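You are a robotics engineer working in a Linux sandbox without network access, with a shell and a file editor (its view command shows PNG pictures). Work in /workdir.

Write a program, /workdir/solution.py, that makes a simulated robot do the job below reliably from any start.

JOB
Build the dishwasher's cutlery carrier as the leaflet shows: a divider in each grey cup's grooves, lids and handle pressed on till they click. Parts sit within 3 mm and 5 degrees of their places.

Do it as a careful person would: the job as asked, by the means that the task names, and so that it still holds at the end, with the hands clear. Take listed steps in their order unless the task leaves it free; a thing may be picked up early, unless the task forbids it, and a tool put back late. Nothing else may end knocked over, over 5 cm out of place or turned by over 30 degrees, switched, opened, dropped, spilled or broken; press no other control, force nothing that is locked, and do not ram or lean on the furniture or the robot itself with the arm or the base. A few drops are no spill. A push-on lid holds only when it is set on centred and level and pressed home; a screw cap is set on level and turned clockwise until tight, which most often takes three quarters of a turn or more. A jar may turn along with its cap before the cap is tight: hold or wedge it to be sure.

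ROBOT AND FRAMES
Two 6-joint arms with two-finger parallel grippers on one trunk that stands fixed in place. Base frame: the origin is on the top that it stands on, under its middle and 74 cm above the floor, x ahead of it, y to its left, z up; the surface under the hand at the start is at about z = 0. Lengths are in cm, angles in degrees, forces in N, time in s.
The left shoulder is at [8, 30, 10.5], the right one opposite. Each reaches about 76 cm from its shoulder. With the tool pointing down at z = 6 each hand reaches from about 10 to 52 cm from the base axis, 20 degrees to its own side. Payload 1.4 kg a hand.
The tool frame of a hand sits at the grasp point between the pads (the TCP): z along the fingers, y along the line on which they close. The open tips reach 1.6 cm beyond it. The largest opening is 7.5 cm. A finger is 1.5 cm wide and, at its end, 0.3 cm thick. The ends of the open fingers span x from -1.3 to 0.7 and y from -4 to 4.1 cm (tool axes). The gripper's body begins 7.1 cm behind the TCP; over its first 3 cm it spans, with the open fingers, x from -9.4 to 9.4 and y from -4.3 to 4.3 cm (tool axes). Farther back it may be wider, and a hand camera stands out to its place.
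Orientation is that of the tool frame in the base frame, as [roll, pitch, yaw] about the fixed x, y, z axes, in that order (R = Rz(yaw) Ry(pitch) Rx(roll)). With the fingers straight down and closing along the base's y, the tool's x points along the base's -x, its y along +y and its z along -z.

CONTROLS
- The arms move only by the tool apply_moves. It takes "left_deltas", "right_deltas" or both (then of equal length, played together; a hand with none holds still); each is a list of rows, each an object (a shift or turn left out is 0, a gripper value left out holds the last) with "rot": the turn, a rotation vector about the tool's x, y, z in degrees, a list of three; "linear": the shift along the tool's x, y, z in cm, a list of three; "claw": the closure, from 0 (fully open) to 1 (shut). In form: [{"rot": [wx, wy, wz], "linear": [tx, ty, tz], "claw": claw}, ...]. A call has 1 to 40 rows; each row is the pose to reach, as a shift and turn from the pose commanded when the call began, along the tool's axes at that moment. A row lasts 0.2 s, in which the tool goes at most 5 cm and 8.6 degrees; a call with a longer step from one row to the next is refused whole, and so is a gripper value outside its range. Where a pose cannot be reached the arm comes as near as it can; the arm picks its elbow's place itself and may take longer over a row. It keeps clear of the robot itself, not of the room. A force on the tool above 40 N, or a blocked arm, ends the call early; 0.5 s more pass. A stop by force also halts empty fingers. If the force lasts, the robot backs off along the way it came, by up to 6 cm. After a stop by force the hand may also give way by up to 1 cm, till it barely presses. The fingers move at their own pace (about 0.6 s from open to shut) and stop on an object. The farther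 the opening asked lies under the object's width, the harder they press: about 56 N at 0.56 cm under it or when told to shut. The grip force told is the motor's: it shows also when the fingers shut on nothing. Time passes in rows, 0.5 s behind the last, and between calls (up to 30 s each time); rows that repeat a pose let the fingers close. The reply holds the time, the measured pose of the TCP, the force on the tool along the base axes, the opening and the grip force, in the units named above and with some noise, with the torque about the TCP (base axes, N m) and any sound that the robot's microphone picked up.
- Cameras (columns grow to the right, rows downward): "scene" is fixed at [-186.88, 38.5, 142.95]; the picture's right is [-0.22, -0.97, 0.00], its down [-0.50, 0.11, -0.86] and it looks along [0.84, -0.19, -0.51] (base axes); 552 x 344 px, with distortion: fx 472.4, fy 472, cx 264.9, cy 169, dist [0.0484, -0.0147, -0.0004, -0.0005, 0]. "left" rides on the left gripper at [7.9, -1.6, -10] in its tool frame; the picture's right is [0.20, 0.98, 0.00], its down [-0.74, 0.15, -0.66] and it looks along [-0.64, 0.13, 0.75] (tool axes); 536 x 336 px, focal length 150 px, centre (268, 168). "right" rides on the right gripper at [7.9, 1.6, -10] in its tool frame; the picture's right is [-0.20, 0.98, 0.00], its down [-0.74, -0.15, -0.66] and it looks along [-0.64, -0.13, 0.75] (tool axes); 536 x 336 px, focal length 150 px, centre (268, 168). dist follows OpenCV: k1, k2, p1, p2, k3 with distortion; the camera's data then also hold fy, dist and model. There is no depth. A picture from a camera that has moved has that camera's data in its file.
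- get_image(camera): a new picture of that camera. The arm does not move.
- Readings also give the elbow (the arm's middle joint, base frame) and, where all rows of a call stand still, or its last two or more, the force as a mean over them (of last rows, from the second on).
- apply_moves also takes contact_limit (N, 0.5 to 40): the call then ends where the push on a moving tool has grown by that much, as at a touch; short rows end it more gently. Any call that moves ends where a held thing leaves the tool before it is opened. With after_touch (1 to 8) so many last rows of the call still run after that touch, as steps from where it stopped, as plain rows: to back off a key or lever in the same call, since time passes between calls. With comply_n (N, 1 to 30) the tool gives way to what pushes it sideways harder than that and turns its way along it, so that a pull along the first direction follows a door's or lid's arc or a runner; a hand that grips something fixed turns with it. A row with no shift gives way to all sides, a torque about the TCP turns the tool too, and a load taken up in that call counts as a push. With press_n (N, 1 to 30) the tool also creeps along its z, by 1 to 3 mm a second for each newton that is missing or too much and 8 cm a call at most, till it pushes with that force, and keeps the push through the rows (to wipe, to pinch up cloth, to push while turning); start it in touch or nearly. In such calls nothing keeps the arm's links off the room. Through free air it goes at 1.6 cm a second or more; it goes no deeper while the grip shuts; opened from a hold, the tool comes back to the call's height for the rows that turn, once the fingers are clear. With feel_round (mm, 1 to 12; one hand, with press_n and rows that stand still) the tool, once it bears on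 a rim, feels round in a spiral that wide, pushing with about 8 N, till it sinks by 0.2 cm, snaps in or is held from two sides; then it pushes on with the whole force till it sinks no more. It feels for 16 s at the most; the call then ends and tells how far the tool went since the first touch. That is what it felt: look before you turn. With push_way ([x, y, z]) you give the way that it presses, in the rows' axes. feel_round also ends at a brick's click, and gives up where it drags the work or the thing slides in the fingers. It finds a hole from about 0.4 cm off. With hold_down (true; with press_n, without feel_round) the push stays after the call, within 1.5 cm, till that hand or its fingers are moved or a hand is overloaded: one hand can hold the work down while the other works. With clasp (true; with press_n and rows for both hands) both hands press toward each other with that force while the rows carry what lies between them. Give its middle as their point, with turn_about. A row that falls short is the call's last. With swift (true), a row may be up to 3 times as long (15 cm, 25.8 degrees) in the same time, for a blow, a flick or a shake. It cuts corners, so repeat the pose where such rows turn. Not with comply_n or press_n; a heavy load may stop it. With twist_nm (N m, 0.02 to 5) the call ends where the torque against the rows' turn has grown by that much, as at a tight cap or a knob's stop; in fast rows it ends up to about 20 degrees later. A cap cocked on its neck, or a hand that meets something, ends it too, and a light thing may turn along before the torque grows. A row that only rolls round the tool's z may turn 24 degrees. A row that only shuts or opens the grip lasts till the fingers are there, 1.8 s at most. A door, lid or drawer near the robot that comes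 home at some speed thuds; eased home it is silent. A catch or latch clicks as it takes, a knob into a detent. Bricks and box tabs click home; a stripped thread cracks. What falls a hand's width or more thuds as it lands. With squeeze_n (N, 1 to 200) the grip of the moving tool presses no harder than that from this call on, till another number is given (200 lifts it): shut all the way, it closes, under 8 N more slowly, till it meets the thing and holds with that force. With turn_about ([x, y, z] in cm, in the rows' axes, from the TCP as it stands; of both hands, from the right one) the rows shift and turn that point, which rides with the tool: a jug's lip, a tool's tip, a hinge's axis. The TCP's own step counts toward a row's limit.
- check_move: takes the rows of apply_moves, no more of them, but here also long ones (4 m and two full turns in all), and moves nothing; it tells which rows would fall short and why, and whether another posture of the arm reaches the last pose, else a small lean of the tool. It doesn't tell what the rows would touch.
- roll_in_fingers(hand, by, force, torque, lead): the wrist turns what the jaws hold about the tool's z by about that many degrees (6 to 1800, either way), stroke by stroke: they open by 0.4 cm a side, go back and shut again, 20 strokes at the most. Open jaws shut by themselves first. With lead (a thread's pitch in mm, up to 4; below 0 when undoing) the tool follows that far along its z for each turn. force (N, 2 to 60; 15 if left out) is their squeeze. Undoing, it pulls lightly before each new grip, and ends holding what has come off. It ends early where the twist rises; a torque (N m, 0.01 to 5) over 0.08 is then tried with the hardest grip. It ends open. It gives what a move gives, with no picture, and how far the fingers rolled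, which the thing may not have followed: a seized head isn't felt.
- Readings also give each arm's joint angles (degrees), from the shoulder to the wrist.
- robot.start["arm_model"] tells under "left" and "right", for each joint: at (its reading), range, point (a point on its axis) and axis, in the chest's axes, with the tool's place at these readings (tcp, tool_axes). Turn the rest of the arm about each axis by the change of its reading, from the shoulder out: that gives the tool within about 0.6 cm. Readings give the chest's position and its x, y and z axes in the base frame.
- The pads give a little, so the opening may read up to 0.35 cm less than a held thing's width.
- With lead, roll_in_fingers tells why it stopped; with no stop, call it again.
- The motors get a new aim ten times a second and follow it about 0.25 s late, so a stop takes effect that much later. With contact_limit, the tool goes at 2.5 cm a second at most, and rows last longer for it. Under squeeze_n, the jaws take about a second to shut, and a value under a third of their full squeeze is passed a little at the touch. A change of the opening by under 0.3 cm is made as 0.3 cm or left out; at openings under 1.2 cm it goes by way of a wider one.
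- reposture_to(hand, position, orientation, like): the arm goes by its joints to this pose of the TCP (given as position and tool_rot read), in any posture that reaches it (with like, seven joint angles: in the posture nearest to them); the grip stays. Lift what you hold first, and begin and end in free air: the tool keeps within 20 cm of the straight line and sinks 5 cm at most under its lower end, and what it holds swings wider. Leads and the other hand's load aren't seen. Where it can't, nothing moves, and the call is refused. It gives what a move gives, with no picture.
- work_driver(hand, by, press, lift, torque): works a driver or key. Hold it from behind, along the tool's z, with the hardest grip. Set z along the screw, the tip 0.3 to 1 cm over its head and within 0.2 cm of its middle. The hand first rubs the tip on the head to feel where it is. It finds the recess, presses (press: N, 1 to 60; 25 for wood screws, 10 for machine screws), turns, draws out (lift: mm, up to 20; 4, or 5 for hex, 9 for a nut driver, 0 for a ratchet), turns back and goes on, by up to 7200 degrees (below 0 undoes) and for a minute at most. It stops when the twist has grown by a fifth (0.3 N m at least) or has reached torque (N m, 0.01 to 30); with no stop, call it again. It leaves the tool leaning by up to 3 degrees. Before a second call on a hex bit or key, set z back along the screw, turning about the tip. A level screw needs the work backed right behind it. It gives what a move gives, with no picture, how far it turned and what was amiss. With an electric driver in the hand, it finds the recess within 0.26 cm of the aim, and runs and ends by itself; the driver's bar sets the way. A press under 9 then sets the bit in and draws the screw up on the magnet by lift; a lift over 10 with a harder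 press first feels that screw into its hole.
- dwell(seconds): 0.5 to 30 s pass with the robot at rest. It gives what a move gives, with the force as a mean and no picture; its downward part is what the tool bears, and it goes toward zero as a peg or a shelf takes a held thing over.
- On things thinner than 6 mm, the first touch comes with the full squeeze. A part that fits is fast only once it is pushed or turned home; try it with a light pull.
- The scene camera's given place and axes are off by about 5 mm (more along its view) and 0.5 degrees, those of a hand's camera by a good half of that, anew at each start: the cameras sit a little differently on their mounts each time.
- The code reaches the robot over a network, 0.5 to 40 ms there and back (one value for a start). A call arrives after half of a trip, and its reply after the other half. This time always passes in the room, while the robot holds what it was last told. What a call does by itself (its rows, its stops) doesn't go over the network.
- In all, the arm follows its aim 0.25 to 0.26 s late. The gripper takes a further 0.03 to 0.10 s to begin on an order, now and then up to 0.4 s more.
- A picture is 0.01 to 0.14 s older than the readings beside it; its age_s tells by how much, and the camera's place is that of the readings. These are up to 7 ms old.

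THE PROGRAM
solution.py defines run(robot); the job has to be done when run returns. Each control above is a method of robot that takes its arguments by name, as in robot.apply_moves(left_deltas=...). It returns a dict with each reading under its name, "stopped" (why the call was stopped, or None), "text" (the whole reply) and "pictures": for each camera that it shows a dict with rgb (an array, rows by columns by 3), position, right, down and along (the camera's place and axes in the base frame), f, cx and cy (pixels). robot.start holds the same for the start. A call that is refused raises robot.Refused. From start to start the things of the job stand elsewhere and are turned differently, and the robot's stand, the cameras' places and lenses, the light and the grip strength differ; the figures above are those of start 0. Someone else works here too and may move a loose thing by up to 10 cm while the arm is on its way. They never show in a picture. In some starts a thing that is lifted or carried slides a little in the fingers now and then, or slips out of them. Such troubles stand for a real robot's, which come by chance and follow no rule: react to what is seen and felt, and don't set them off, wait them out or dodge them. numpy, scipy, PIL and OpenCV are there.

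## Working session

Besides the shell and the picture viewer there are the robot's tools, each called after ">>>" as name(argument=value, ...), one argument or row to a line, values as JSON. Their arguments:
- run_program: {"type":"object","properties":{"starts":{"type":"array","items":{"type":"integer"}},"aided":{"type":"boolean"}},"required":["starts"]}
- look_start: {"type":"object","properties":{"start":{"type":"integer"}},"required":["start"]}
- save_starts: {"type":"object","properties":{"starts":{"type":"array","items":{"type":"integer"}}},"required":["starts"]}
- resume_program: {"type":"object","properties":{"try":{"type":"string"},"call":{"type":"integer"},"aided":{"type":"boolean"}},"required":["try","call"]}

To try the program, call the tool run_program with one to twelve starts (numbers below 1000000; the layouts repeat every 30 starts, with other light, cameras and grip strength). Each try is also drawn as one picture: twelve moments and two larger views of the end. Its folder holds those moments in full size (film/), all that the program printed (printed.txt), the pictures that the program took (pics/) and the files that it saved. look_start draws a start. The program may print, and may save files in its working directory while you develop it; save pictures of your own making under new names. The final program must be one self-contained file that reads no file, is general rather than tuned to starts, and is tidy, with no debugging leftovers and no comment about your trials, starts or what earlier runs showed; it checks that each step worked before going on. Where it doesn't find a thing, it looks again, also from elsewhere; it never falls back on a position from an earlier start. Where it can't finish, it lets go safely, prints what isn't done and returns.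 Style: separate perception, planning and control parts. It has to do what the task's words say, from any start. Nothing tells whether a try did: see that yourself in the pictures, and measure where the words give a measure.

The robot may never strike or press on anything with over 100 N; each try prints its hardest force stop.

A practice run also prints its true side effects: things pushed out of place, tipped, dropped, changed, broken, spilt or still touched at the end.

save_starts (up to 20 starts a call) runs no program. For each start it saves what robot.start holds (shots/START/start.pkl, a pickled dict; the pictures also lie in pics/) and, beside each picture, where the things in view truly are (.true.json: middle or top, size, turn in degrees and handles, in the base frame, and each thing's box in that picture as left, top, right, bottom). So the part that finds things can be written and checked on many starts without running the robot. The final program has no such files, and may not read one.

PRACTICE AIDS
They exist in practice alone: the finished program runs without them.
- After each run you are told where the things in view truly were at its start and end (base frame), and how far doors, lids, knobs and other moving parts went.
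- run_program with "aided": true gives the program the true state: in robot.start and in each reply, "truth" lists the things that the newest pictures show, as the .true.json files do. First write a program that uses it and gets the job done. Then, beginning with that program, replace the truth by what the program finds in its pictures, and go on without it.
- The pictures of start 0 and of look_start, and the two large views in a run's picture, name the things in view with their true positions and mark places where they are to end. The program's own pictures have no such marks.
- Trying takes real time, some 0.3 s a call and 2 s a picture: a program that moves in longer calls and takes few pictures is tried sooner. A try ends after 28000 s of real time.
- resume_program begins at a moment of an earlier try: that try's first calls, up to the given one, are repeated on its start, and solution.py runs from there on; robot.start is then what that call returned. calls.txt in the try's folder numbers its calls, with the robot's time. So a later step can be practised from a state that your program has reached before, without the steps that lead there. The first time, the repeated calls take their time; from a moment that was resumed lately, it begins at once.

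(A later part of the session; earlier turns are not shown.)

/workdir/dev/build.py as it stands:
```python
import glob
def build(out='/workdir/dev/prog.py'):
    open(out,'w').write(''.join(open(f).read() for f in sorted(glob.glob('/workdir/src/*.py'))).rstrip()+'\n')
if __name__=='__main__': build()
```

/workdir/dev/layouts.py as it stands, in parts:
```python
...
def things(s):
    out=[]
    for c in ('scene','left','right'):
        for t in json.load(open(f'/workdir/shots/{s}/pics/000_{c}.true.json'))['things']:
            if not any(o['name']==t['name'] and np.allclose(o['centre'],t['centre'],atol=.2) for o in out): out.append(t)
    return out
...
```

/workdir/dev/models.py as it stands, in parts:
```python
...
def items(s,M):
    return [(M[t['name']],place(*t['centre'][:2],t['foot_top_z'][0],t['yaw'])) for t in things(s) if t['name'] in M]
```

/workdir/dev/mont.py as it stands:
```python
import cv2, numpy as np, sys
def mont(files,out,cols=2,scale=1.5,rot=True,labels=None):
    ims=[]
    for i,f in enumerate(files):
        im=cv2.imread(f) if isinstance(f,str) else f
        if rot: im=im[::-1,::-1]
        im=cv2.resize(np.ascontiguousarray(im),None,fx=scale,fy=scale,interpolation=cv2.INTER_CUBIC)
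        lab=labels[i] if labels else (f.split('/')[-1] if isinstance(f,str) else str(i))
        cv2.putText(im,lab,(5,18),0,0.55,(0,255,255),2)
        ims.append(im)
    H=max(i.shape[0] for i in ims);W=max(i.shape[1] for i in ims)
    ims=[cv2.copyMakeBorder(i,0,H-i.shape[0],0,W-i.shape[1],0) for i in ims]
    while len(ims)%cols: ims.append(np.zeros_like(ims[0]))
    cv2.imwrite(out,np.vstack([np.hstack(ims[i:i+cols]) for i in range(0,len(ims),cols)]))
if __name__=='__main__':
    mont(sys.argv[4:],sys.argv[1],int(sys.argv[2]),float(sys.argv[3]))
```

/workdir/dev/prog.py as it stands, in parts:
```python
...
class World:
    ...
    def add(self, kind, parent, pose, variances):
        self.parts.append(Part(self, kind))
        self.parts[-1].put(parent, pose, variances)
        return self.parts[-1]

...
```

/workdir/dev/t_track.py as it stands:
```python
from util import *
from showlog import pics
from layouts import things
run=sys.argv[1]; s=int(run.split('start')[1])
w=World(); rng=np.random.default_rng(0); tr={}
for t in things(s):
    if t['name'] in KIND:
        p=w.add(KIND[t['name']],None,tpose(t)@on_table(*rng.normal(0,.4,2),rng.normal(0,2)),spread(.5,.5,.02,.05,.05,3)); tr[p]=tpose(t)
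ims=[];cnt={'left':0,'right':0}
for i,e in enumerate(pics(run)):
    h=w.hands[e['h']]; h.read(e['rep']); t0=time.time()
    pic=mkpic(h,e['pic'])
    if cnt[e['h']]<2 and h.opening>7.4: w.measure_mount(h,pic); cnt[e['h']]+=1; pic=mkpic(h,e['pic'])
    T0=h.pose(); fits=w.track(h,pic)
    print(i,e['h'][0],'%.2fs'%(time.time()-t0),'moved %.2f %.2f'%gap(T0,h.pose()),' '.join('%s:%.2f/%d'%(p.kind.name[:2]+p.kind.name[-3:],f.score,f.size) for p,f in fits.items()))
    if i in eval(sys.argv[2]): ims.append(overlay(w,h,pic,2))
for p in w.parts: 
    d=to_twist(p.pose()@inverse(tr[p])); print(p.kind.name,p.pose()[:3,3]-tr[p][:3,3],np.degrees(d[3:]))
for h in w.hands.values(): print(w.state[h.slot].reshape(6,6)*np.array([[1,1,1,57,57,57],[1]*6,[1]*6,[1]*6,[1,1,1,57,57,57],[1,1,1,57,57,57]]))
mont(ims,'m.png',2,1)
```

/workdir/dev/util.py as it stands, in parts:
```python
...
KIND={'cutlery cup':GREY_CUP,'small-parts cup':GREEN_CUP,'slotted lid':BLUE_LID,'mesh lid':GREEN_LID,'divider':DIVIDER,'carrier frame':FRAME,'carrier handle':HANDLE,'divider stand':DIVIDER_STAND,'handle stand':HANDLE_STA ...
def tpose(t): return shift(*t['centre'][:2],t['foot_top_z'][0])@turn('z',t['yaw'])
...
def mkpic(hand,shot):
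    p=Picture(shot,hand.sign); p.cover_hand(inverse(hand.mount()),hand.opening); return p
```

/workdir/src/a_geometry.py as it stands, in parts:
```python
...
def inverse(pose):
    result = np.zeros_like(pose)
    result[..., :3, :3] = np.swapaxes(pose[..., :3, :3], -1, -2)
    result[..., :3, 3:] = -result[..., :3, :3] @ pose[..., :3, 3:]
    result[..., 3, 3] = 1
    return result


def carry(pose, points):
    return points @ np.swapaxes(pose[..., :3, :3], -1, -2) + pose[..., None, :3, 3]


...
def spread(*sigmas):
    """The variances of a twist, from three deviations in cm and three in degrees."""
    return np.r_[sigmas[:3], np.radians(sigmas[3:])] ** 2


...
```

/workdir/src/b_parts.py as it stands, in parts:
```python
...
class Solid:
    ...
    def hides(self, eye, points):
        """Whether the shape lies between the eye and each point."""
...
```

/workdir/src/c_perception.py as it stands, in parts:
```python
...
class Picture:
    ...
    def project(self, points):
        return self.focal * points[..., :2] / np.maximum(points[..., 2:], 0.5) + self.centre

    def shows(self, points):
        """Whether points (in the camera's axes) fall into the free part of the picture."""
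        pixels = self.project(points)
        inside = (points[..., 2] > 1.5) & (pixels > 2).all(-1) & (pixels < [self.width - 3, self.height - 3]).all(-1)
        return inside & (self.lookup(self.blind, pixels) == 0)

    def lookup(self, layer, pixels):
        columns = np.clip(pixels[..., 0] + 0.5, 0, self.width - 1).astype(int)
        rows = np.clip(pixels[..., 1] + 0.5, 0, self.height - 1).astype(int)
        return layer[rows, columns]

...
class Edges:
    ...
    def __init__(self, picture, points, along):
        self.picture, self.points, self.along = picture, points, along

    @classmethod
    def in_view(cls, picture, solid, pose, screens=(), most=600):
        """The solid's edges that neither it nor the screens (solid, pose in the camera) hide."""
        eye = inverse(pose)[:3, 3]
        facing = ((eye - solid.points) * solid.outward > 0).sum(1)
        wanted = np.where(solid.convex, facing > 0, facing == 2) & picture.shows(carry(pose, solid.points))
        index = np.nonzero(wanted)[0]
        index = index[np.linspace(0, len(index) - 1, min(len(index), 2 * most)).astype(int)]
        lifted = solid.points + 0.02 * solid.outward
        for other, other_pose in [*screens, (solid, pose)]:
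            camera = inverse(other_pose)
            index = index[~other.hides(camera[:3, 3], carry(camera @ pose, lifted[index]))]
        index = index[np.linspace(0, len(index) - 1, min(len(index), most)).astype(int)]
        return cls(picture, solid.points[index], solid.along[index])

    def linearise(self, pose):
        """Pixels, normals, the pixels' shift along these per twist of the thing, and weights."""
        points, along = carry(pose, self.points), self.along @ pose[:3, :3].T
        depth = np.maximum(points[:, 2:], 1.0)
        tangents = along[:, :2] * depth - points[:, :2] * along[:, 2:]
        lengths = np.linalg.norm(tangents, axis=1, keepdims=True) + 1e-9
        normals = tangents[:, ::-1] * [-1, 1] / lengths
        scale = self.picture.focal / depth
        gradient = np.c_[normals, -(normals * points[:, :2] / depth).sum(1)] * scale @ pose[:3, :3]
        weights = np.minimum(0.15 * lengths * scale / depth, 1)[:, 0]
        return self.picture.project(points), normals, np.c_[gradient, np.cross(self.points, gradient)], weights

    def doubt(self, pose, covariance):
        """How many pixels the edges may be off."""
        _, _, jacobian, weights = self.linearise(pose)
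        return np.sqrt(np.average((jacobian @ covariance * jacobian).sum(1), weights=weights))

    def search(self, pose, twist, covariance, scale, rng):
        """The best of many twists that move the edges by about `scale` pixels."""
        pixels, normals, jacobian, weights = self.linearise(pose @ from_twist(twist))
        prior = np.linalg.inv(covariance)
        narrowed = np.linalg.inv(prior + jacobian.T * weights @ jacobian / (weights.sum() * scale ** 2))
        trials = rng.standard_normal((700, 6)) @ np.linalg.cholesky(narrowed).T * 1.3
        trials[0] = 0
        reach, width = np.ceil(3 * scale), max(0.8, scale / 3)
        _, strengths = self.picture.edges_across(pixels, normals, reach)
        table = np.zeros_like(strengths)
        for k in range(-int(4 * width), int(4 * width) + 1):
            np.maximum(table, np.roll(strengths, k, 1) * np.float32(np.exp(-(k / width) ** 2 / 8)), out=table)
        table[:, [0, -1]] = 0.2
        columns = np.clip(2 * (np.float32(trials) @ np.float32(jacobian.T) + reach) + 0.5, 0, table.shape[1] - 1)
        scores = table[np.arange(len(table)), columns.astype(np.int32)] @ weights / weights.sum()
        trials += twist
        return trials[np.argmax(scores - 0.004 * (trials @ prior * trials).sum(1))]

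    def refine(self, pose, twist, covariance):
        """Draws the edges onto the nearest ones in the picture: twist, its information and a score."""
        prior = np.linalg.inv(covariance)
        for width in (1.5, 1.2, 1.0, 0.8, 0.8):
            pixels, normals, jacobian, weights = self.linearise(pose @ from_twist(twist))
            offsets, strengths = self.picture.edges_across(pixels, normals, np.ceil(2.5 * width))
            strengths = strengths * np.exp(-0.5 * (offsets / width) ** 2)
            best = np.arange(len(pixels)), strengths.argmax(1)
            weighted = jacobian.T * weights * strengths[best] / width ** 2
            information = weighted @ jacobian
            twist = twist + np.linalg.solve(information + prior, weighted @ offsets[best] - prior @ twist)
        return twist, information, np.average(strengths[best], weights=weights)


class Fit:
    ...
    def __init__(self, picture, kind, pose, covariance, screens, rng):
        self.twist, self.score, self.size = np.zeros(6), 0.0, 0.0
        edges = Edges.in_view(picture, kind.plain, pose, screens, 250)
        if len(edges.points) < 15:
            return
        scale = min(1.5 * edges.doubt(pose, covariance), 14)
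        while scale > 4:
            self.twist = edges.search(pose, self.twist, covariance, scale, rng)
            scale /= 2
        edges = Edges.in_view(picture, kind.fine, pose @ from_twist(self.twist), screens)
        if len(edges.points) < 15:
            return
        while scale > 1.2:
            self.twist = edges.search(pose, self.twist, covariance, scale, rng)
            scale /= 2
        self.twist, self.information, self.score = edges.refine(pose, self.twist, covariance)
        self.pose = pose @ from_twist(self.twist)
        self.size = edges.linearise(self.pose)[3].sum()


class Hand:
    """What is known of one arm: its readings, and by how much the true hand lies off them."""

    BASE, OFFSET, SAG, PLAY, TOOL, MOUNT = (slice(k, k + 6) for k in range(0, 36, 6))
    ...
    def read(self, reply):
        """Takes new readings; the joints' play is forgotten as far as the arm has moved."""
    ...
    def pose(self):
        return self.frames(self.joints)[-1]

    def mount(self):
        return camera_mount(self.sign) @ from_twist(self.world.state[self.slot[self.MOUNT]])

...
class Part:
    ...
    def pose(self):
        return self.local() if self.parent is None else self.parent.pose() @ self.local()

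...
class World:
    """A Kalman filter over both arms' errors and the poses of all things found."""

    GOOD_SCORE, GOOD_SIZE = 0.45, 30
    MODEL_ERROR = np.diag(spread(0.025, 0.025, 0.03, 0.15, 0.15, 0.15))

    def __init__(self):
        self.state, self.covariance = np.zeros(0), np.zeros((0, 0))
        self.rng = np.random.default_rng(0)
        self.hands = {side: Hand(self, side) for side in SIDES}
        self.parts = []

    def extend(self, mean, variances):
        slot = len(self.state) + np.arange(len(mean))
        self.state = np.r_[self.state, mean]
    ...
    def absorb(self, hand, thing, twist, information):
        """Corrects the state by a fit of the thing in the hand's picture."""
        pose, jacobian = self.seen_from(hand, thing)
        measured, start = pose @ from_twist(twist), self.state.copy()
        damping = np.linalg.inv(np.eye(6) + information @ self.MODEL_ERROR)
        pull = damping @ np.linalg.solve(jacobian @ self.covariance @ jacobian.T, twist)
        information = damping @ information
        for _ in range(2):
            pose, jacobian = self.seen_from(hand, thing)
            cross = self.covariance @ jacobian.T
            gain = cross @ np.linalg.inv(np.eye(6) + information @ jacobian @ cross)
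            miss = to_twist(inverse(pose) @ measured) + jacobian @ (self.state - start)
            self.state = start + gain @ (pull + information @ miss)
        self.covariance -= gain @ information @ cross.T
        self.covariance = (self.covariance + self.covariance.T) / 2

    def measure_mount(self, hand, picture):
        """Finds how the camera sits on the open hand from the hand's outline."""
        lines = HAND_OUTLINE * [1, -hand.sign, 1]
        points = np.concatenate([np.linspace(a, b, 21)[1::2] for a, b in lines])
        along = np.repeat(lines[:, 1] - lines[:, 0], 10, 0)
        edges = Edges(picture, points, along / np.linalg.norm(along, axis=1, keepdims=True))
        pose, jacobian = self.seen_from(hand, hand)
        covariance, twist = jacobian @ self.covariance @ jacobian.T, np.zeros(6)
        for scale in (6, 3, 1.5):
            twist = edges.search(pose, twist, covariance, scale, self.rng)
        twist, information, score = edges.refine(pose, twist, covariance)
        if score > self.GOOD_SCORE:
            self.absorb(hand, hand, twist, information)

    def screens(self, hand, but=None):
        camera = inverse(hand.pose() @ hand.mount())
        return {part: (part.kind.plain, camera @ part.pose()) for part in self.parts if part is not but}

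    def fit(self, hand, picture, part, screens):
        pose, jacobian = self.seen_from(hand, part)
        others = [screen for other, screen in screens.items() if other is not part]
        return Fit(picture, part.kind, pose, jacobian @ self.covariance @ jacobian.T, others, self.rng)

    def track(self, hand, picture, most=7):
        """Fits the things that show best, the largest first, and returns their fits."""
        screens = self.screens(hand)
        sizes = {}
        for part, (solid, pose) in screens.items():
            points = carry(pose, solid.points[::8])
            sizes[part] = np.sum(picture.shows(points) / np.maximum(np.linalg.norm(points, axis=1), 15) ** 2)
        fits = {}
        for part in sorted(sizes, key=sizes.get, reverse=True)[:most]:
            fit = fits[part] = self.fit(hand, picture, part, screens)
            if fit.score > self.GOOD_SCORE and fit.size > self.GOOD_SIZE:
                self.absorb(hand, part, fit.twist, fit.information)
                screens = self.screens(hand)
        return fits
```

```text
7 r 0.11s moved 0.12 0.32 frame:0.72/569 hadle:0.70/275 diand:0.69/168 sllid:0.64/402 dider:0.55/326 grcup:0.58/577 sllid:0.66/421
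8 r 0.10s moved 0.16 0.30 frame:0.65/544 diand:0.57/212 dider:0.63/279 dider:0.60/257 sllid:0.59/407 grcup:0.62/487 dider:0.47/248
9 r 0.09s moved 0.13 0.13 frame:0.62/537 sllid:0.61/443 sllid:0.69/492 melid:0.79/134 sllid:0.61/256 grcup:0.48/256 grcup:0.35/82
10 r 0.09s moved 0.08 0.33 frame:0.70/516 grcup:0.77/589 sllid:0.68/425 melid:0.82/185 hadle:0.54/323 diand:0.65/175 sllid:0.57/339
11 r 0.09s moved 0.09 0.21 grcup:0.66/493 grcup:0.69/537 grcup:0.62/273 grcup:0.49/358 sllid:0.70/212 frame:0.73/77 melid:0.82/28
12 r 0.07s moved 0.14 0.30 grcup:0.68/386 grcup:0.52/415 melid:0.82/192 sllid:0.70/463 grcup:0.82/92 grcup:0.36/221 frame:0.00/0
13 r 0.11s moved 0.12 0.29 frame:0.63/562 grcup:0.53/357 grcup:0.60/369 sllid:0.64/393 melid:0.74/214 grcup:0.58/178 grcup:0.40/231
14 r 0.09s moved 0.05 0.19 frame:0.61/560 grcup:0.56/359 grcup:0.60/373 sllid:0.63/386 melid:0.73/211 grcup:0.54/155 sllid:0.60/229
15 r 0.09s moved 0.03 0.07 frame:0.62/558 grcup:0.55/361 sllid:0.63/377 grcup:0.64/384 melid:0.70/224 grcup:0.50/125 sllid:0.59/299
16 r 0.09s moved 0.11 0.21 frame:0.60/558 grcup:0.54/361 sllid:0.63/378 grcup:0.59/382 melid:0.68/210 grcup:0.49/122 sllid:0.60/273
17 r 0.09s moved 0.03 0.15 frame:0.63/562 grcup:0.56/360 grcup:0.61/371 sllid:0.63/393 melid:0.74/212 grcup:0.53/163 sllid:0.62/211
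18 r 0.08s moved 0.07 0.18 frame:0.64/567 grcup:0.56/357 grcup:0.59/366 sllid:0.63/409 melid:0.73/218 grcup:0.59/186 grcup:0.39/234
19 r 0.09s moved 0.07 0.15 frame:0.63/564 grcup:0.54/357 grcup:0.60/367 sllid:0.62/399 melid:0.71/216 grcup:0.61/177 grcup:0.37/209
20 r 0.08s moved 0.05 0.12 frame:0.64/564 grcup:0.52/358 grcup:0.60/370 sllid:0.62/395 melid:0.70/215 grcup:0.56/174 grcup:0.39/220
21 r 0.09s moved 0.07 0.15 frame:0.64/565 grcup:0.51/359 grcup:0.55/370 sllid:0.63/399 melid:0.73/216 grcup:0.58/177 grcup:0.39/211
22 r 0.09s moved 0.06 0.14 frame:0.64/564 grcup:0.53/360 grcup:0.57/371 sllid:0.63/400 melid:0.71/216 grcup:0.59/178 grcup:0.41/200
23 r 0.09s moved 0.09 0.26 frame:0.65/569 grcup:0.70/459 sllid:0.70/486 grcup:0.58/237 diand:0.55/138 melid:0.78/136 dider:0.66/376
24 r 0.08s moved 0.04 0.08 frame:0.65/568 grcup:0.71/461 sllid:0.69/486 grcup:0.59/237 diand:0.55/138 melid:0.78/137 dider:0.66/377
25 r 0.09s moved 0.02 0.03 frame:0.66/569 grcup:0.72/462 sllid:0.68/486 grcup:0.58/237 diand:0.54/138 melid:0.78/137 dider:0.66/377
26 l 0.11s moved 0.11 2.48 grcup:0.78/423 grcup:0.86/383 melid:0.86/212 sllid:0.84/444 sllid:0.87/223 hadle:0.74/116 diand:0.77/59
27 l 0.12s moved 0.19 0.27 grcup:0.74/299 grcup:0.60/350 grcup:0.61/573 sllid:0.85/503 melid:0.82/169 grcup:0.63/300 sllid:0.84/476
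28 l 0.12s moved 0.04 0.30 frame:0.75/468 grcup:0.50/363 grcup:0.72/546 grcup:0.82/410 sllid:0.77/315 melid:0.84/136 sllid:0.78/215
29 l 0.10s moved 0.08 0.16 frame:0.79/464 grcup:0.84/576 grcup:0.42/208 sllid:0.86/463 melid:0.83/163 diand:0.84/103 sllid:0.81/215
30 l 0.10s moved 0.19 0.41 grcup:0.79/575 frame:0.82/538 melid:0.88/189 sllid:0.87/382 sllid:0.76/319 hadle:0.63/248 diand:0.82/166
31 l 0.10s moved 0.08 0.43 frame:0.77/545 grcup:0.82/567 melid:0.83/191 sllid:0.85/288 diand:0.83/126 hadle:0.77/172 sllid:0.76/276
32 l 0.09s moved 0.13 0.24 grcup:0.74/392 grcup:0.84/315 sllid:0.84/441 melid:0.87/137 hadle:0.65/346 frame:0.73/308 diand:0.83/196
33 l 0.09s moved 0.12 0.44 grcup:0.76/305 grcup:0.66/440 grcup:0.62/350 grcup:0.41/448 melid:0.79/209 sllid:0.86/245 frame:0.00/0
34 l 0.11s moved 0.09 0.52 grcup:0.74/265 grcup:0.50/446 frame:0.64/588 sllid:0.77/418 grcup:0.51/331 grcup:0.69/337 sllid:0.86/389
35 l 0.11s moved 0.11 0.29 frame:0.77/558 grcup:0.81/384 grcup:0.54/389 grcup:0.81/347 sllid:0.80/385 hadle:0.69/377 diand:0.83/187
36 l 0.08s moved 0.14 0.44 grcup:0.80/312 grcup:0.73/388 grcup:0.62/431 grcup:0.36/587 frame:0.00/0 dider:0.00/0 dider:0.00/0
37 l 0.09s moved 0.29 0.29 grcup:0.85/577 melid:0.84/170 sllid:0.88/434 diand:0.78/193 sllid:0.77/315 hadle:0.61/303 frame:0.85/165
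38 l 0.06s moved 0.13 0.36 grcup:0.79/425 grcup:0.76/456 melid:0.88/145 sllid:0.88/249 grcup:0.47/110 frame:0.00/0 grcup:0.00/0
frame [-0.   -0.13 -0.02] [0.04 0.03 0.34]
grey cup [-0.05 -0.3   0.04] [-0.07 -0.   -0.65]
divider [ 0.03 -0.06  0.01] [ 0.   -0.02  0.02]
grey cup [-0.13 -0.14 -0.01] [-0.02  0.03  0.64]
divider [ 0.03 -0.07  0.  ] [0.   0.   0.33]
grey cup [ 0.11 -0.39  0.04] [ 0.02 -0.03 -3.56]
divider [0.03 0.02 0.01] [-0.03  0.01  0.35]
green cup [-0.06 -0.01 -0.04] [-0.08 -0.01  0.74]
slotted lid [-0.04 -0.01  0.03] [-0.04 -0.03  0.62]
slotted lid [-0.06 -0.16 -0.  ] [ 0.05 -0.01 -0.18]
slotted lid [-0.06 -0.08  0.01] [-0.02 -0.01  0.65]
mesh lid [-0.16 -0.06 -0.03] [ 0.03 -0.11 -0.37]
handle [-0.52  0.89  0.  ] [ 0.01  0.01 -0.5 ]
divider stand [-0.02 -0.05 -0.05] [-0.02 -0.02  0.26]
[[ 0.01  0.01 -0.3   0.05 -1.    0.17]
 [-0.28  0.51 -0.14  0.1  -0.84  1.86]
 [-0.    0.04  0.04  0.48  0.16 -0.  ]
 [-0.   -0.07  0.05  0.11 -0.21 -0.18]
 [ 0.02 -0.07 -0.12  0.03 -0.   -0.01]
 [-0.1  -0.09 -0.43  0.09 -0.05  0.13]]
[[-0.58 -0.01 -0.41 -0.01 -1.35 -0.04]
 [-0.08  0.57 -0.69 -1.01 -1.02 -1.79]
 [-0.    0.04  0.03  0.42  0.18  0.  ]
 [ 0.11  0.05 -0.12  0.1  -0.11 -0.09]
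 [-0.08 -0.09  0.08 -0.16  0.03 -0.03]
 [ 0.17  0.15  0.01 -0.15  0.11 -0.07]]
```

View /workdir/dev/m.png

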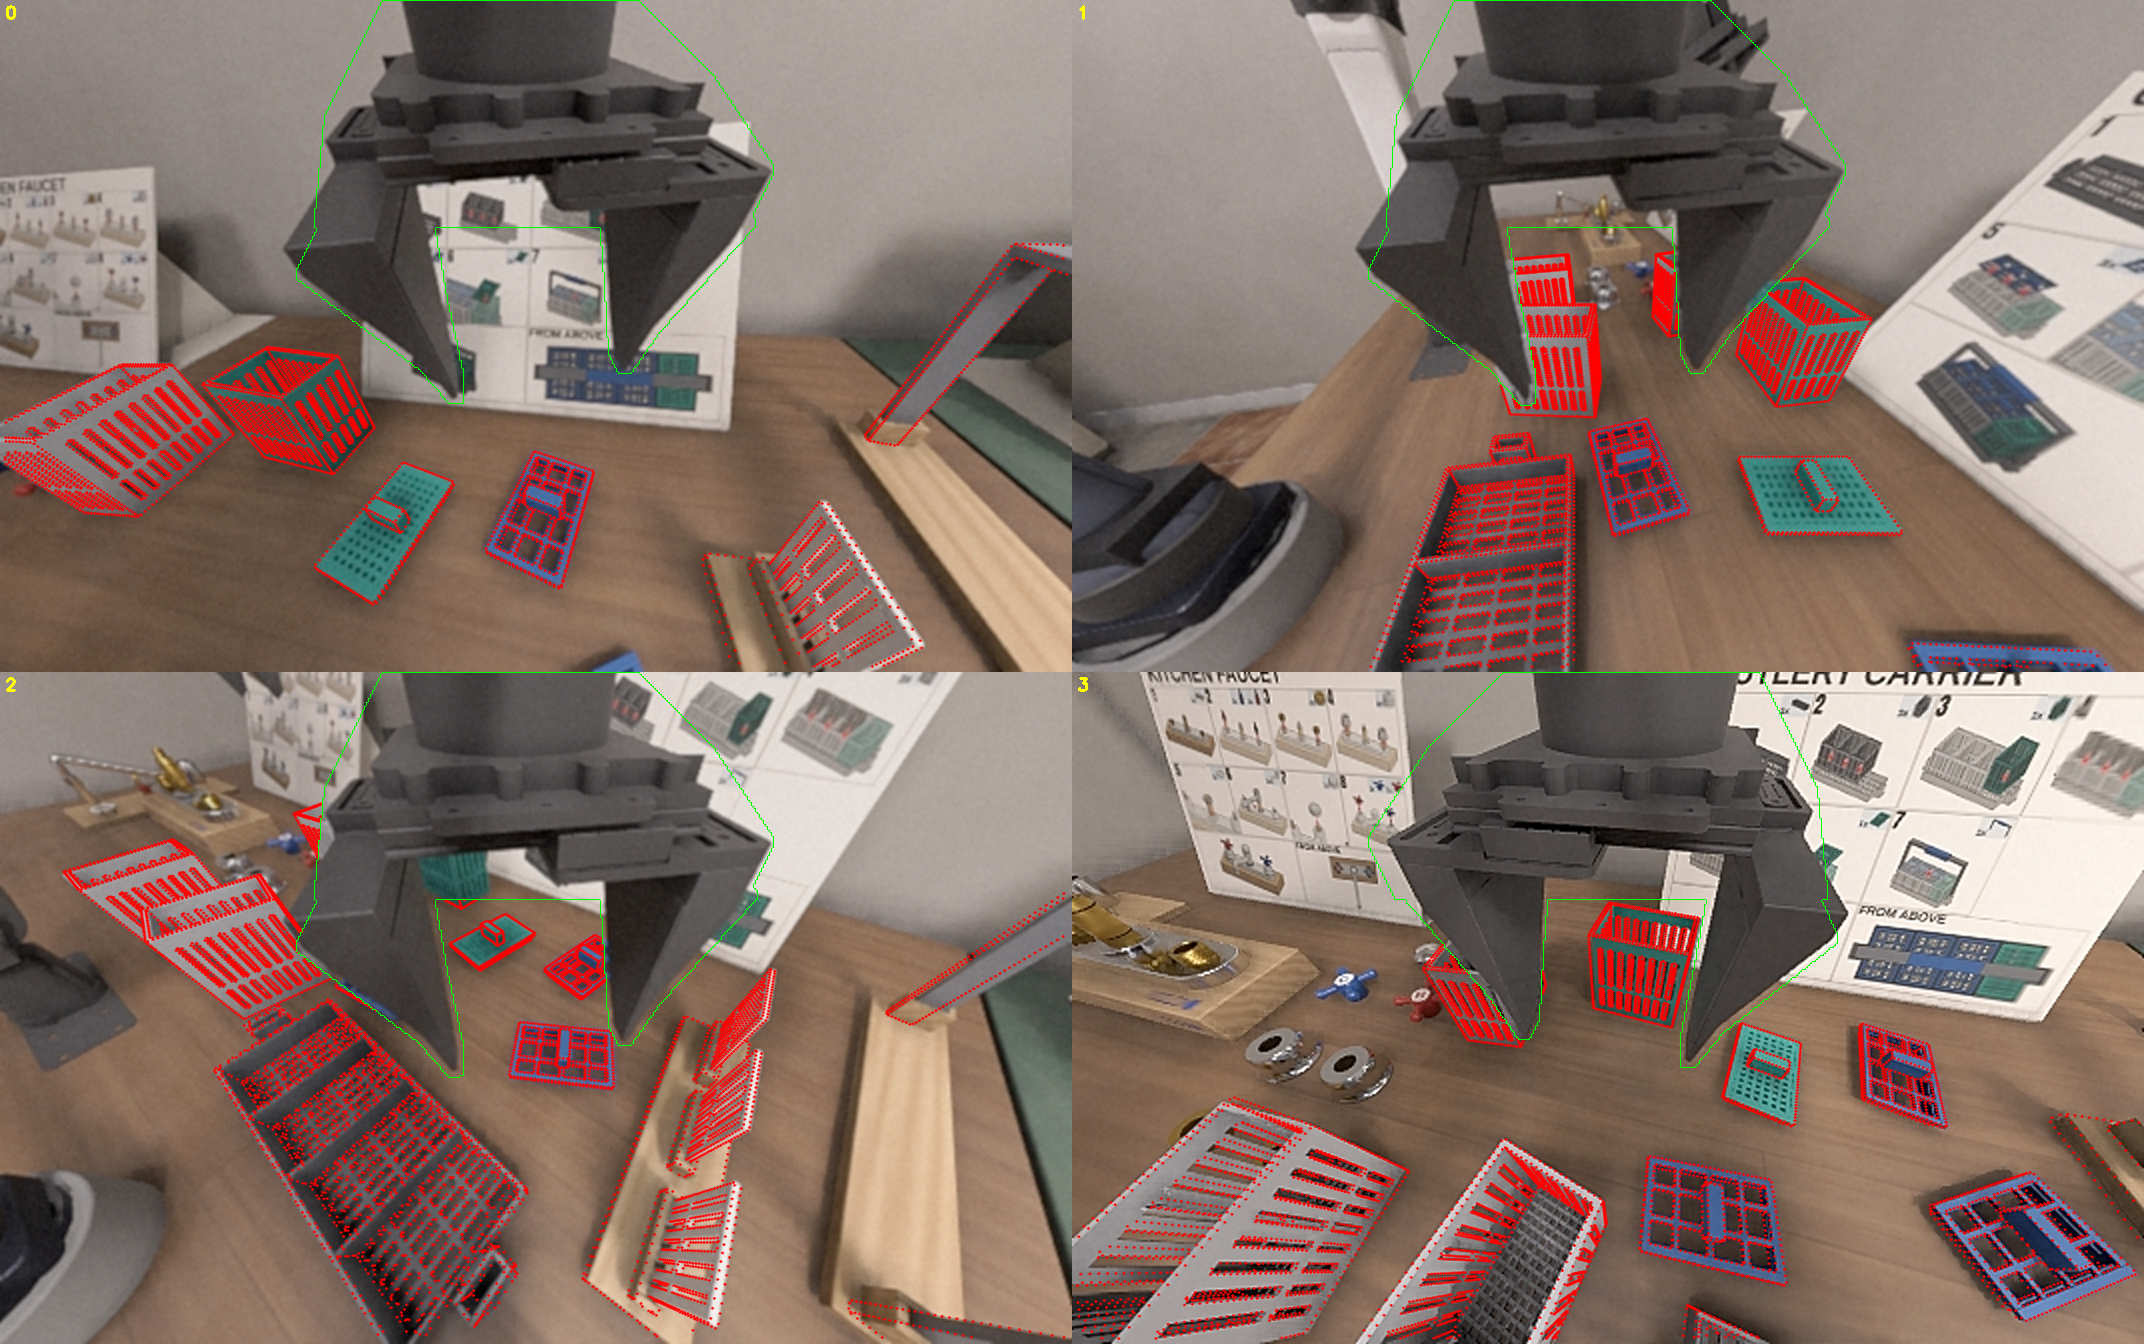

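```bash
cd /workdir/src; python3 - <<'E'
s=open('c_perception.py').read()
s=s.replace('''        self.picture, self.points, self.along = picture, points, along

''','''        self.picture, self.points, self.along = picture, points, along
        self.share, self.clarity = 1.0, np.ones(len(points))

''')
s=s.replace('''        wanted = np.where(solid.convex, facing > 0, facing == 2) & picture.shows(carry(pose, solid.points))
        index = np.nonzero(wanted)[0]
        index = index[np.linspace(0, len(index) - 1, min(len(index), 2 * most)).astype(int)]
        lifted = solid.points + 0.02 * solid.outward
        for other, other_pose in [*screens, (solid, pose)]:
            camera = inverse(other_pose)
            index = index[~other.hides(camera[:3, 3], carry(camera @ pose, lifted[index]))]
        index = index[np.linspace(0, len(index) - 1, min(len(index), most)).astype(int)]
        return cls(picture, solid.points[index], solid.along[index])
''','''        index = np.nonzero(np.where(solid.convex, facing > 0, facing == 2))[0]
        lifted = solid.points + 0.02 * solid.outward
        index = index[~solid.hides(eye, lifted[index])]
        unscreened = max(len(index), 1)
        index = index[picture.shows(carry(pose, solid.points[index]))]
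        for other, other_pose in screens:
            camera = inverse(other_pose)
            index = index[~other.hides(camera[:3, 3], carry(camera @ pose, lifted[index]))]
        chosen = index[np.linspace(0, len(index) - 1, min(len(index), most)).astype(int)]
        edges = cls(picture, solid.points[chosen], solid.along[chosen])
        edges.share = len(index) / unscreened
        if len(index):
            edges.discount_crowded(pose, solid.points[index], solid.along[index])
        return edges

    def discount_crowded(self, pose, points, along):
        """Trusts an edge less where a parallel one runs too near for the picture to tell them apart."""
        pixels, normals, _, _ = self.linearise(pose)
        apart = np.float32(self.picture.project(carry(pose, points)))[None] - np.float32(pixels)[:, None]
        across = np.abs(apart[..., 0] * normals[:, :1] + apart[..., 1] * normals[:, 1:])
        lengthwise = np.abs(apart[..., 0] * normals[:, 1:] - apart[..., 1] * normals[:, :1])
        rival = (across > 0.4) & (lengthwise < 2.5) & (self.along @ along.T > 0.5)
        self.clarity = np.clip((np.where(rival, across, 9).min(1) / 2.5) ** 2, 0.15, 1)
''')
s=s.replace("weights = np.minimum(0.15 * lengths * scale / depth, 1)[:, 0]","weights = np.minimum(0.15 * lengths * scale / depth, 1)[:, 0] * self.clarity")
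s=s.replace('''        return twist, information, np.average(strengths[best], weights=weights)
''','''        independent = 60 / (60 + weights.sum())
        return twist, information * independent, np.average(strengths[best], weights=weights)
''')
s=s.replace("self.twist, self.score, self.size = np.zeros(6), 0.0, 0.0","self.twist, self.score, self.size, self.share = np.zeros(6), 0.0, 0.0, 0.0")
s=s.replace("        scale = min(1.5 * edges.doubt(pose, covariance), 14)\n","        self.share, self.doubt = edges.share, edges.doubt(pose, covariance)\n        scale = min(1.5 * self.doubt, 14)\n")
s=s.replace('''        self.size = edges.linearise(self.pose)[3].sum()
''','''        self.size = edges.linearise(self.pose)[3].sum()

    def good(self):
        """A strong match, on enough of the thing that it cannot have caught the wrong edges."""
        return self.score > 0.45 and self.size > 25 and (self.share > 0.55 or self.doubt < 2.5)
''')
s=s.replace("if fit.score > self.GOOD_SCORE and fit.size > self.GOOD_SIZE:","if fit.good():")
s=s.replace("    GOOD_SCORE, GOOD_SIZE = 0.45, 30\n    MODEL_ERROR = np.diag(spread(0.025, 0.025, 0.03, 0.15, 0.15, 0.15))\n\n","")
s=s.replace("score > self.GOOD_SCORE","score > 0.45")
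s=s.replace('''        damping = np.linalg.inv(np.eye(6) + information @ self.MODEL_ERROR)
        pull = damping @ np.linalg.solve(jacobian @ self.covariance @ jacobian.T, twist)
        information = damping @ information
''','''        pull = np.linalg.solve(jacobian @ self.covariance @ jacobian.T, twist)
''')
s=s.replace('''        prior = np.linalg.inv(covariance)
        for width in (1.5''','''        prior = np.linalg.inv(covariance)
        for width in (1.5''')
s=s.replace("            weighted = jacobian.T * weights * strengths[best] / width ** 2\n","            independent = 30 / (30 + weights.sum())\n            weighted = jacobian.T * weights * strengths[best] * independent / (0.5 * width) ** 2\n")
s=s.replace("        independent = 60 / (60 + weights.sum())\n        return twist, information * independent,","        return twist, information,")
open('c_perception.py','w').write(s)
E
cd ../dev; python3 build.py; for r in 006_start20 006_start16; do python3 t_track.py $r '(0,3,8,27)' | awk 'NR<5||NR>34'; done
```

```text
0 r 0.35s moved 0.52 2.86 grcup:0.63/125 sllid:0.68/284 dider:0.70/287 melid:0.80/127 grcup:0.60/156 hadle:0.69/189 diand:0.57/52
1 r 0.30s moved 0.10 0.50 frame:0.68/206 diand:0.68/206 grcup:0.75/169 sllid:0.69/336 sllid:0.69/294 hadle:0.64/351 grcup:0.63/238
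2 r 0.25s moved 0.27 0.20 frame:0.67/258 sllid:0.67/312 sllid:0.65/223 grcup:0.50/69 melid:0.81/80 grcup:0.73/119 sllid:0.64/114
3 r 0.25s moved 0.16 0.43 frame:0.68/249 grcup:0.64/102 grcup:0.64/138 sllid:0.69/256 melid:0.71/107 grcup:0.61/100 grcup:0.47/48
34 l 0.26s moved 0.05 0.46 grcup:0.80/159 grcup:0.46/288 frame:0.85/381 sllid:0.85/256 grcup:0.68/88 grcup:0.89/139 sllid:0.86/273
35 l 0.28s moved 0.18 0.27 frame:0.77/258 grcup:0.85/217 grcup:0.77/251 grcup:0.83/98 sllid:0.86/213 hadle:0.72/252 diand:0.83/180
36 l 0.18s moved 0.04 0.26 grcup:0.84/221 grcup:0.67/198 grcup:0.77/167 grcup:0.89/380 frame:0.00/0 dider:0.00/0 dider:0.00/0
37 l 0.16s moved 0.25 0.20 grcup:0.85/437 melid:0.85/125 sllid:0.88/280 diand:0.81/180 sllid:0.75/125 hadle:0.73/138 frame:0.88/121
38 l 0.15s moved 0.15 0.39 grcup:0.82/133 grcup:0.76/164 melid:0.88/144 sllid:0.87/195 grcup:0.46/85 frame:0.00/0 grcup:0.00/0
frame [-0.01 -0.16  0.03] [0.05 0.02 0.48]
grey cup [-0.11 -0.18 -0.04] [-0.04  0.02 -0.25]
divider [ 0.04  0.16 -0.01] [-0.    0.   -1.92]
grey cup [-0.18 -0.14 -0.02] [-0.02  0.02  0.64]
divider [-0.37  0.19 -0.  ] [-0.    0.   -0.67]
grey cup [ 0.05 -0.22  0.04] [ 0.01 -0.01 -4.63]
divider [ 0.09 -0.02  0.01] [-0.01  0.    0.67]
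green cup [-0.13  0.    0.01] [-0.01 -0.07  0.79]
slotted lid [ 0.04 -0.02  0.02] [-0.03  0.01  0.78]
slotted lid [-0.07 -0.09  0.03] [-0.06  0.01 -0.12]
slotted lid [ 0.03 -0.03  0.02] [0.   0.04 0.5 ]
mesh lid [-0.14  0.02 -0.04] [-0.01 -0.09 -0.28]
handle [-0.38  0.31 -0.03] [-0.02 -0.03  1.46]
divider stand [ 0.14 -0.03 -0.01] [-0.01 -0.    0.4 ]
[[-0.04 -0.04 -0.32  0.05 -0.79  0.14]
 [-0.28  0.19 -0.24  0.32 -0.67  1.99]
 [-0.    0.04  0.04  0.48  0.18 -0.  ]
 [ 0.03  0.    0.05  0.02 -0.24 -0.17]
 [-0.03  0.01  0.01  0.11 -0.03 -0.05]
 [-0.11 -0.09 -0.43  0.09 -0.03  0.14]]
[[-0.47 -0.09 -0.33 -0.1  -1.29 -0.04]
 [-0.01  0.63 -0.88 -0.82 -1.22 -1.84]
 [-0.    0.05  0.02  0.42  0.17 -0.  ]
 [ 0.14 -0.13  0.1  -0.01 -0.09  0.03]
 [-0.02 -0.04  0.11 -0.01 -0.01 -0.04]
 [ 0.18  0.15  0.01 -0.18  0.09 -0.1 ]]
0 r 0.24s moved 0.70 3.52 sllid:0.83/327 dider:0.80/228 sllid:0.84/270 grcup:0.85/216 hadle:0.72/145 sllid:0.88/146 diand:0.69/80
1 r 0.24s moved 0.18 0.37 frame:0.84/267 sllid:0.85/304 diand:0.76/200 hadle:0.76/268 sllid:0.82/192 melid:0.85/114 grcup:0.82/208
2 r 0.30s moved 0.22 0.17 frame:0.80/267 sllid:0.84/346 sllid:0.85/330 grcup:0.76/182 sllid:0.74/123 grcup:0.81/131 grcup:0.63/59
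3 r 0.24s moved 0.04 0.24 frame:0.85/240 grcup:0.78/119 grcup:0.84/82 sllid:0.80/222 melid:0.86/73 sllid:0.86/197 grcup:0.64/58
34 l 0.21s moved 0.10 0.26 grcup:0.67/207 grcup:0.68/121 frame:0.74/299 melid:0.92/78 sllid:0.74/231 grcup:0.75/66 sllid:0.70/149
35 l 0.25s moved 0.10 0.15 grcup:0.73/155 frame:0.67/241 grcup:0.73/294 melid:0.85/96 hadle:0.68/262 diand:0.63/104 haand:0.64/62
36 l 0.20s moved 0.11 0.27 grcup:0.72/201 grcup:0.70/245 grcup:0.75/249 grcup:0.67/180 melid:0.00/0 frame:0.00/0 dider:0.00/0
37 l 0.11s moved 0.20 0.30 sllid:0.77/202 diand:0.69/203 sllid:0.70/187 hadle:0.71/138 sllid:0.76/175 dider:0.71/271 dider:0.64/231
38 l 0.08s moved 0.10 0.22 grcup:0.72/241 grcup:0.64/230 frame:0.00/0 grcup:0.00/0 dider:0.00/0 dider:0.00/0 grcup:0.00/0
frame [0.16 0.08 0.02] [-0.  -0.  -0.2]
grey cup [ 0.08  0.05 -0.02] [-0.   -0.    0.12]
divider [0.15 0.12 0.  ] [ 0.    0.   -0.39]
grey cup [ 0.06 -0.02  0.01] [-0.01 -0.    0.05]
divider [0.09 0.05 0.03] [ 0.01  0.01 -0.35]
grey cup [0.1  0.02 0.02] [-0.    0.01 -0.05]
divider [0.12 0.08 0.  ] [-0.    0.02 -0.25]
green cup [0.08 0.03 0.  ] [-0.01 -0.02  0.18]
slotted lid [0.07 0.07 0.04] [-0.01 -0.01  0.03]
slotted lid [0.05 0.12 0.01] [-0.02  0.03  0.51]
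slotted lid [0.13 0.05 0.02] [-0.    0.05 -0.06]
mesh lid [ 0.1   0.05 -0.05] [ 0.05 -0.05 -0.12]
handle [ 0.15  0.06 -0.04] [-0.01  0.04 -0.19]
divider stand [ 0.06  0.06 -0.03] [-0.01 -0.02 -0.26]
handle stand [0.23 0.01 0.  ] [-0.01 -0.01 -0.12]
[[-0.4  -0.2  -0.28 -0.02 -0.85 -0.08]
 [ 0.23 -0.   -0.4  -1.18  1.16 -1.  ]
 [-0.    0.05  0.05  0.42  0.16 -0.  ]
 [ 0.01  0.05 -0.01 -0.   -0.12  0.08]
 [-0.08  0.02  0.   -0.14 -0.06  0.01]
 [-0.05  0.26  0.04  0.01 -0.06 -0.02]]
[[-0.53  0.18 -0.19  0.08 -1.02  0.08]
 [ 0.25 -0.05 -0.45 -1.43  1.2   2.45]
 [-0.    0.06  0.03  0.41  0.17 -0.  ]
 [ 0.11 -0.06 -0.02  0.1  -0.06  0.13]
 [-0.01 -0.    0.12  0.04 -0.12  0.05]
 [-0.05  0.01 -0.44 -0.03  0.14  0.2 ]]
```

```bash
cd /workdir/dev; sleep 20; cat > t_col.py <<'E'
from util import *
from layouts import things
out=[]; sheet=[]
for s in range(30):
    st=pickle.load(open(f'/workdir/shots/{s}/start.pkl','rb'))
    w=World()
    for t in things(s):
        if t['name'] in KIND: w.add(KIND[t['name']],None,tpose(t),spread(.05,.05,.02,.05,.05,.5))
    for side,h in w.hands.items():
        h.read(st); pic=mkpic(h,st['pictures'][side]); w.measure_mount(h,pic); pic=mkpic(h,st['pictures'][side])
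        fits=w.track(h,pic,12)
        rgb=cv2.GaussianBlur(pic.rgb,(0,0),1.0); ref=pic.rgb[308:332,250:286].reshape(-1,3).mean(0)
        L=np.log(rgb+5)-np.log(ref+5)
        F=np.dstack([L[...,0]-L[...,1],L[...,2]-L[...,1],L[...,1]])
        row={'s':s,'side':side,'ref':ref}
        sc=w.screens(h); cover=np.zeros((336,536),np.uint8)
        for p,(so,T) in sc.items():
            c=carry(T,so.points); c=c[c[:,2]>2]
            if len(c): cv2.fillConvexPoly(cover,cv2.convexHull(np.int32(pic.project(c))),1)
        for p,f in fits.items():
            if not f.good(): continue
            T=sc[p][1]; cam=inverse(T)
            vv,uu=np.mgrid[0:336:2,0:536:2]; px=np.c_[uu.ravel(),vv.ravel()]; px=px[pic.blind[px[:,1],px[:,0]]==0]
            far=np.c_[(px-pic.centre)/pic.focal,np.ones(len(px))]*80
            hit=p.kind.fine.hides(cam[:3,3],carry(cam,far))
            for q,(so,Tq) in sc.items():
                if q is not p and np.linalg.norm(Tq[:3,3])<np.linalg.norm(T[:3,3]): hit&=~so.hides(inverse(Tq)[:3,3],carry(inverse(Tq),far))
            if hit.sum()>20: row.setdefault(p.kind.name,[]).append(F[px[hit,1],px[hit,0]])
        g=np.stack(np.meshgrid(np.arange(10,45),np.arange(-45,22),[0]),-1).reshape(-1,3)*1.; c=carry(inverse(h.pose()@h.mount()),g); c=c[pic.shows(c)]; u=pic.project(c); u=u[pic.lookup(cv2.dilate(cover,np.ones((7,7))),u)==0]
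        row['table']=[pic.lookup(F,u)]
        out.append(row)
        sheet.append(np.ascontiguousarray(pic.rgb[...,::-1].astype(np.uint8)))
pickle.dump(out,open('col.pkl','wb'))
print(np.array([r['ref'] for r in out])[::4])
for n in ['table']+[k.name for k in KIND.values()]:
    A=[np.concatenate(r[n]) for r in out if n in r and len(r[n][0])>5]
    if not A: continue
    med=np.array([np.median(a,0) for a in A]); allv=np.concatenate(A)
    print('%-14s'%n,len(A),'median range',med.min(0),med.max(0),'pixels 5/50/95',*np.percentile(allv,[5,50,95],axis=0))
mont(sheet[1::4]+sheet[2::4][:9],'m.png',4,.9)
E
python3 t_col.py
```

```text
[[51.58 48.32 47.33]
 [48.27 46.44 44.58]
 [47.97 43.41 40.75]
 [38.39 37.97 37.61]
 [34.6  32.06 28.81]
 [50.7  47.05 44.3 ]
 [53.58 52.45 49.83]
 [46.76 42.15 37.96]
 [28.9  26.51 24.39]
 [30.74 29.41 27.55]
 [53.08 48.36 46.61]
 [79.57 71.34 67.09]
 [63.03 61.82 61.08]
 [61.47 58.49 57.94]
 [69.93 71.34 75.07]]
table          59 median range [ 0.06 -0.32 -0.11] [ 0.26 -0.03  1.02] pixels 5/50/95 [ 0.12 -0.3  -0.16] [ 0.2  -0.22  0.42] [ 0.25 -0.11  0.87]
grey cup       27 median range [-0.05 -0.02  0.38] [0.02 0.06 1.46] pixels 5/50/95 [-0.06 -0.05 -0.12] [-0.02  0.03  0.56] [0.05 0.06 1.27]
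green cup      24 median range [-0.96 -0.11 -0.48] [-0.63 -0.02  0.69] pixels 5/50/95 [-1.26 -0.13 -0.21] [-0.84 -0.07  0.34] [-0.31 -0.02  1.08]
slotted lid    34 median range [-0.55  0.28 -0.31] [-0.16  0.54  0.61] pixels 5/50/95 [-0.62  0.23 -0.75] [-0.42  0.45  0.13] [-0.07  0.57  0.59]
mesh lid       25 median range [-1.08 -0.13 -0.13] [-0.51  0.01  1.12] pixels 5/50/95 [-1.15 -0.15 -0.32] [-0.93 -0.05  0.58] [-0.39 -0.01  1.12]
divider        28 median range [-0.07 -0.13  0.1 ] [0.1  0.05 1.11] pixels 5/50/95 [-0.06 -0.3   0.01] [ 0.04 -0.07  0.63] [0.19 0.03 1.18]
frame          5 median range [-0.04 -0.04 -0.09] [0.06 0.05 0.16] pixels 5/50/95 [-0.08 -0.04 -0.47] [-0.03  0.03  0.02] [0.06 0.08 0.36]
handle         12 median range [-0.52 -0.03 -0.27] [0.02 0.46 0.62] pixels 5/50/95 [-0.55 -0.05 -0.15] [-0.03  0.03  0.33] [0.04 0.49 0.73]
divider stand  11 median range [ 0.11 -0.28 -0.03] [ 0.2  -0.21  0.73] pixels 5/50/95 [ 0.08 -0.31 -0.08] [ 0.16 -0.26  0.57] [ 0.21 -0.14  0.95]
handle stand   4 median range [ 0.13 -0.26  0.8 ] [ 0.15 -0.23  1.13] pixels 5/50/95 [ 0.11 -0.34  0.07] [ 0.14 -0.24  1.08] [ 0.22 -0.21  1.18]
```

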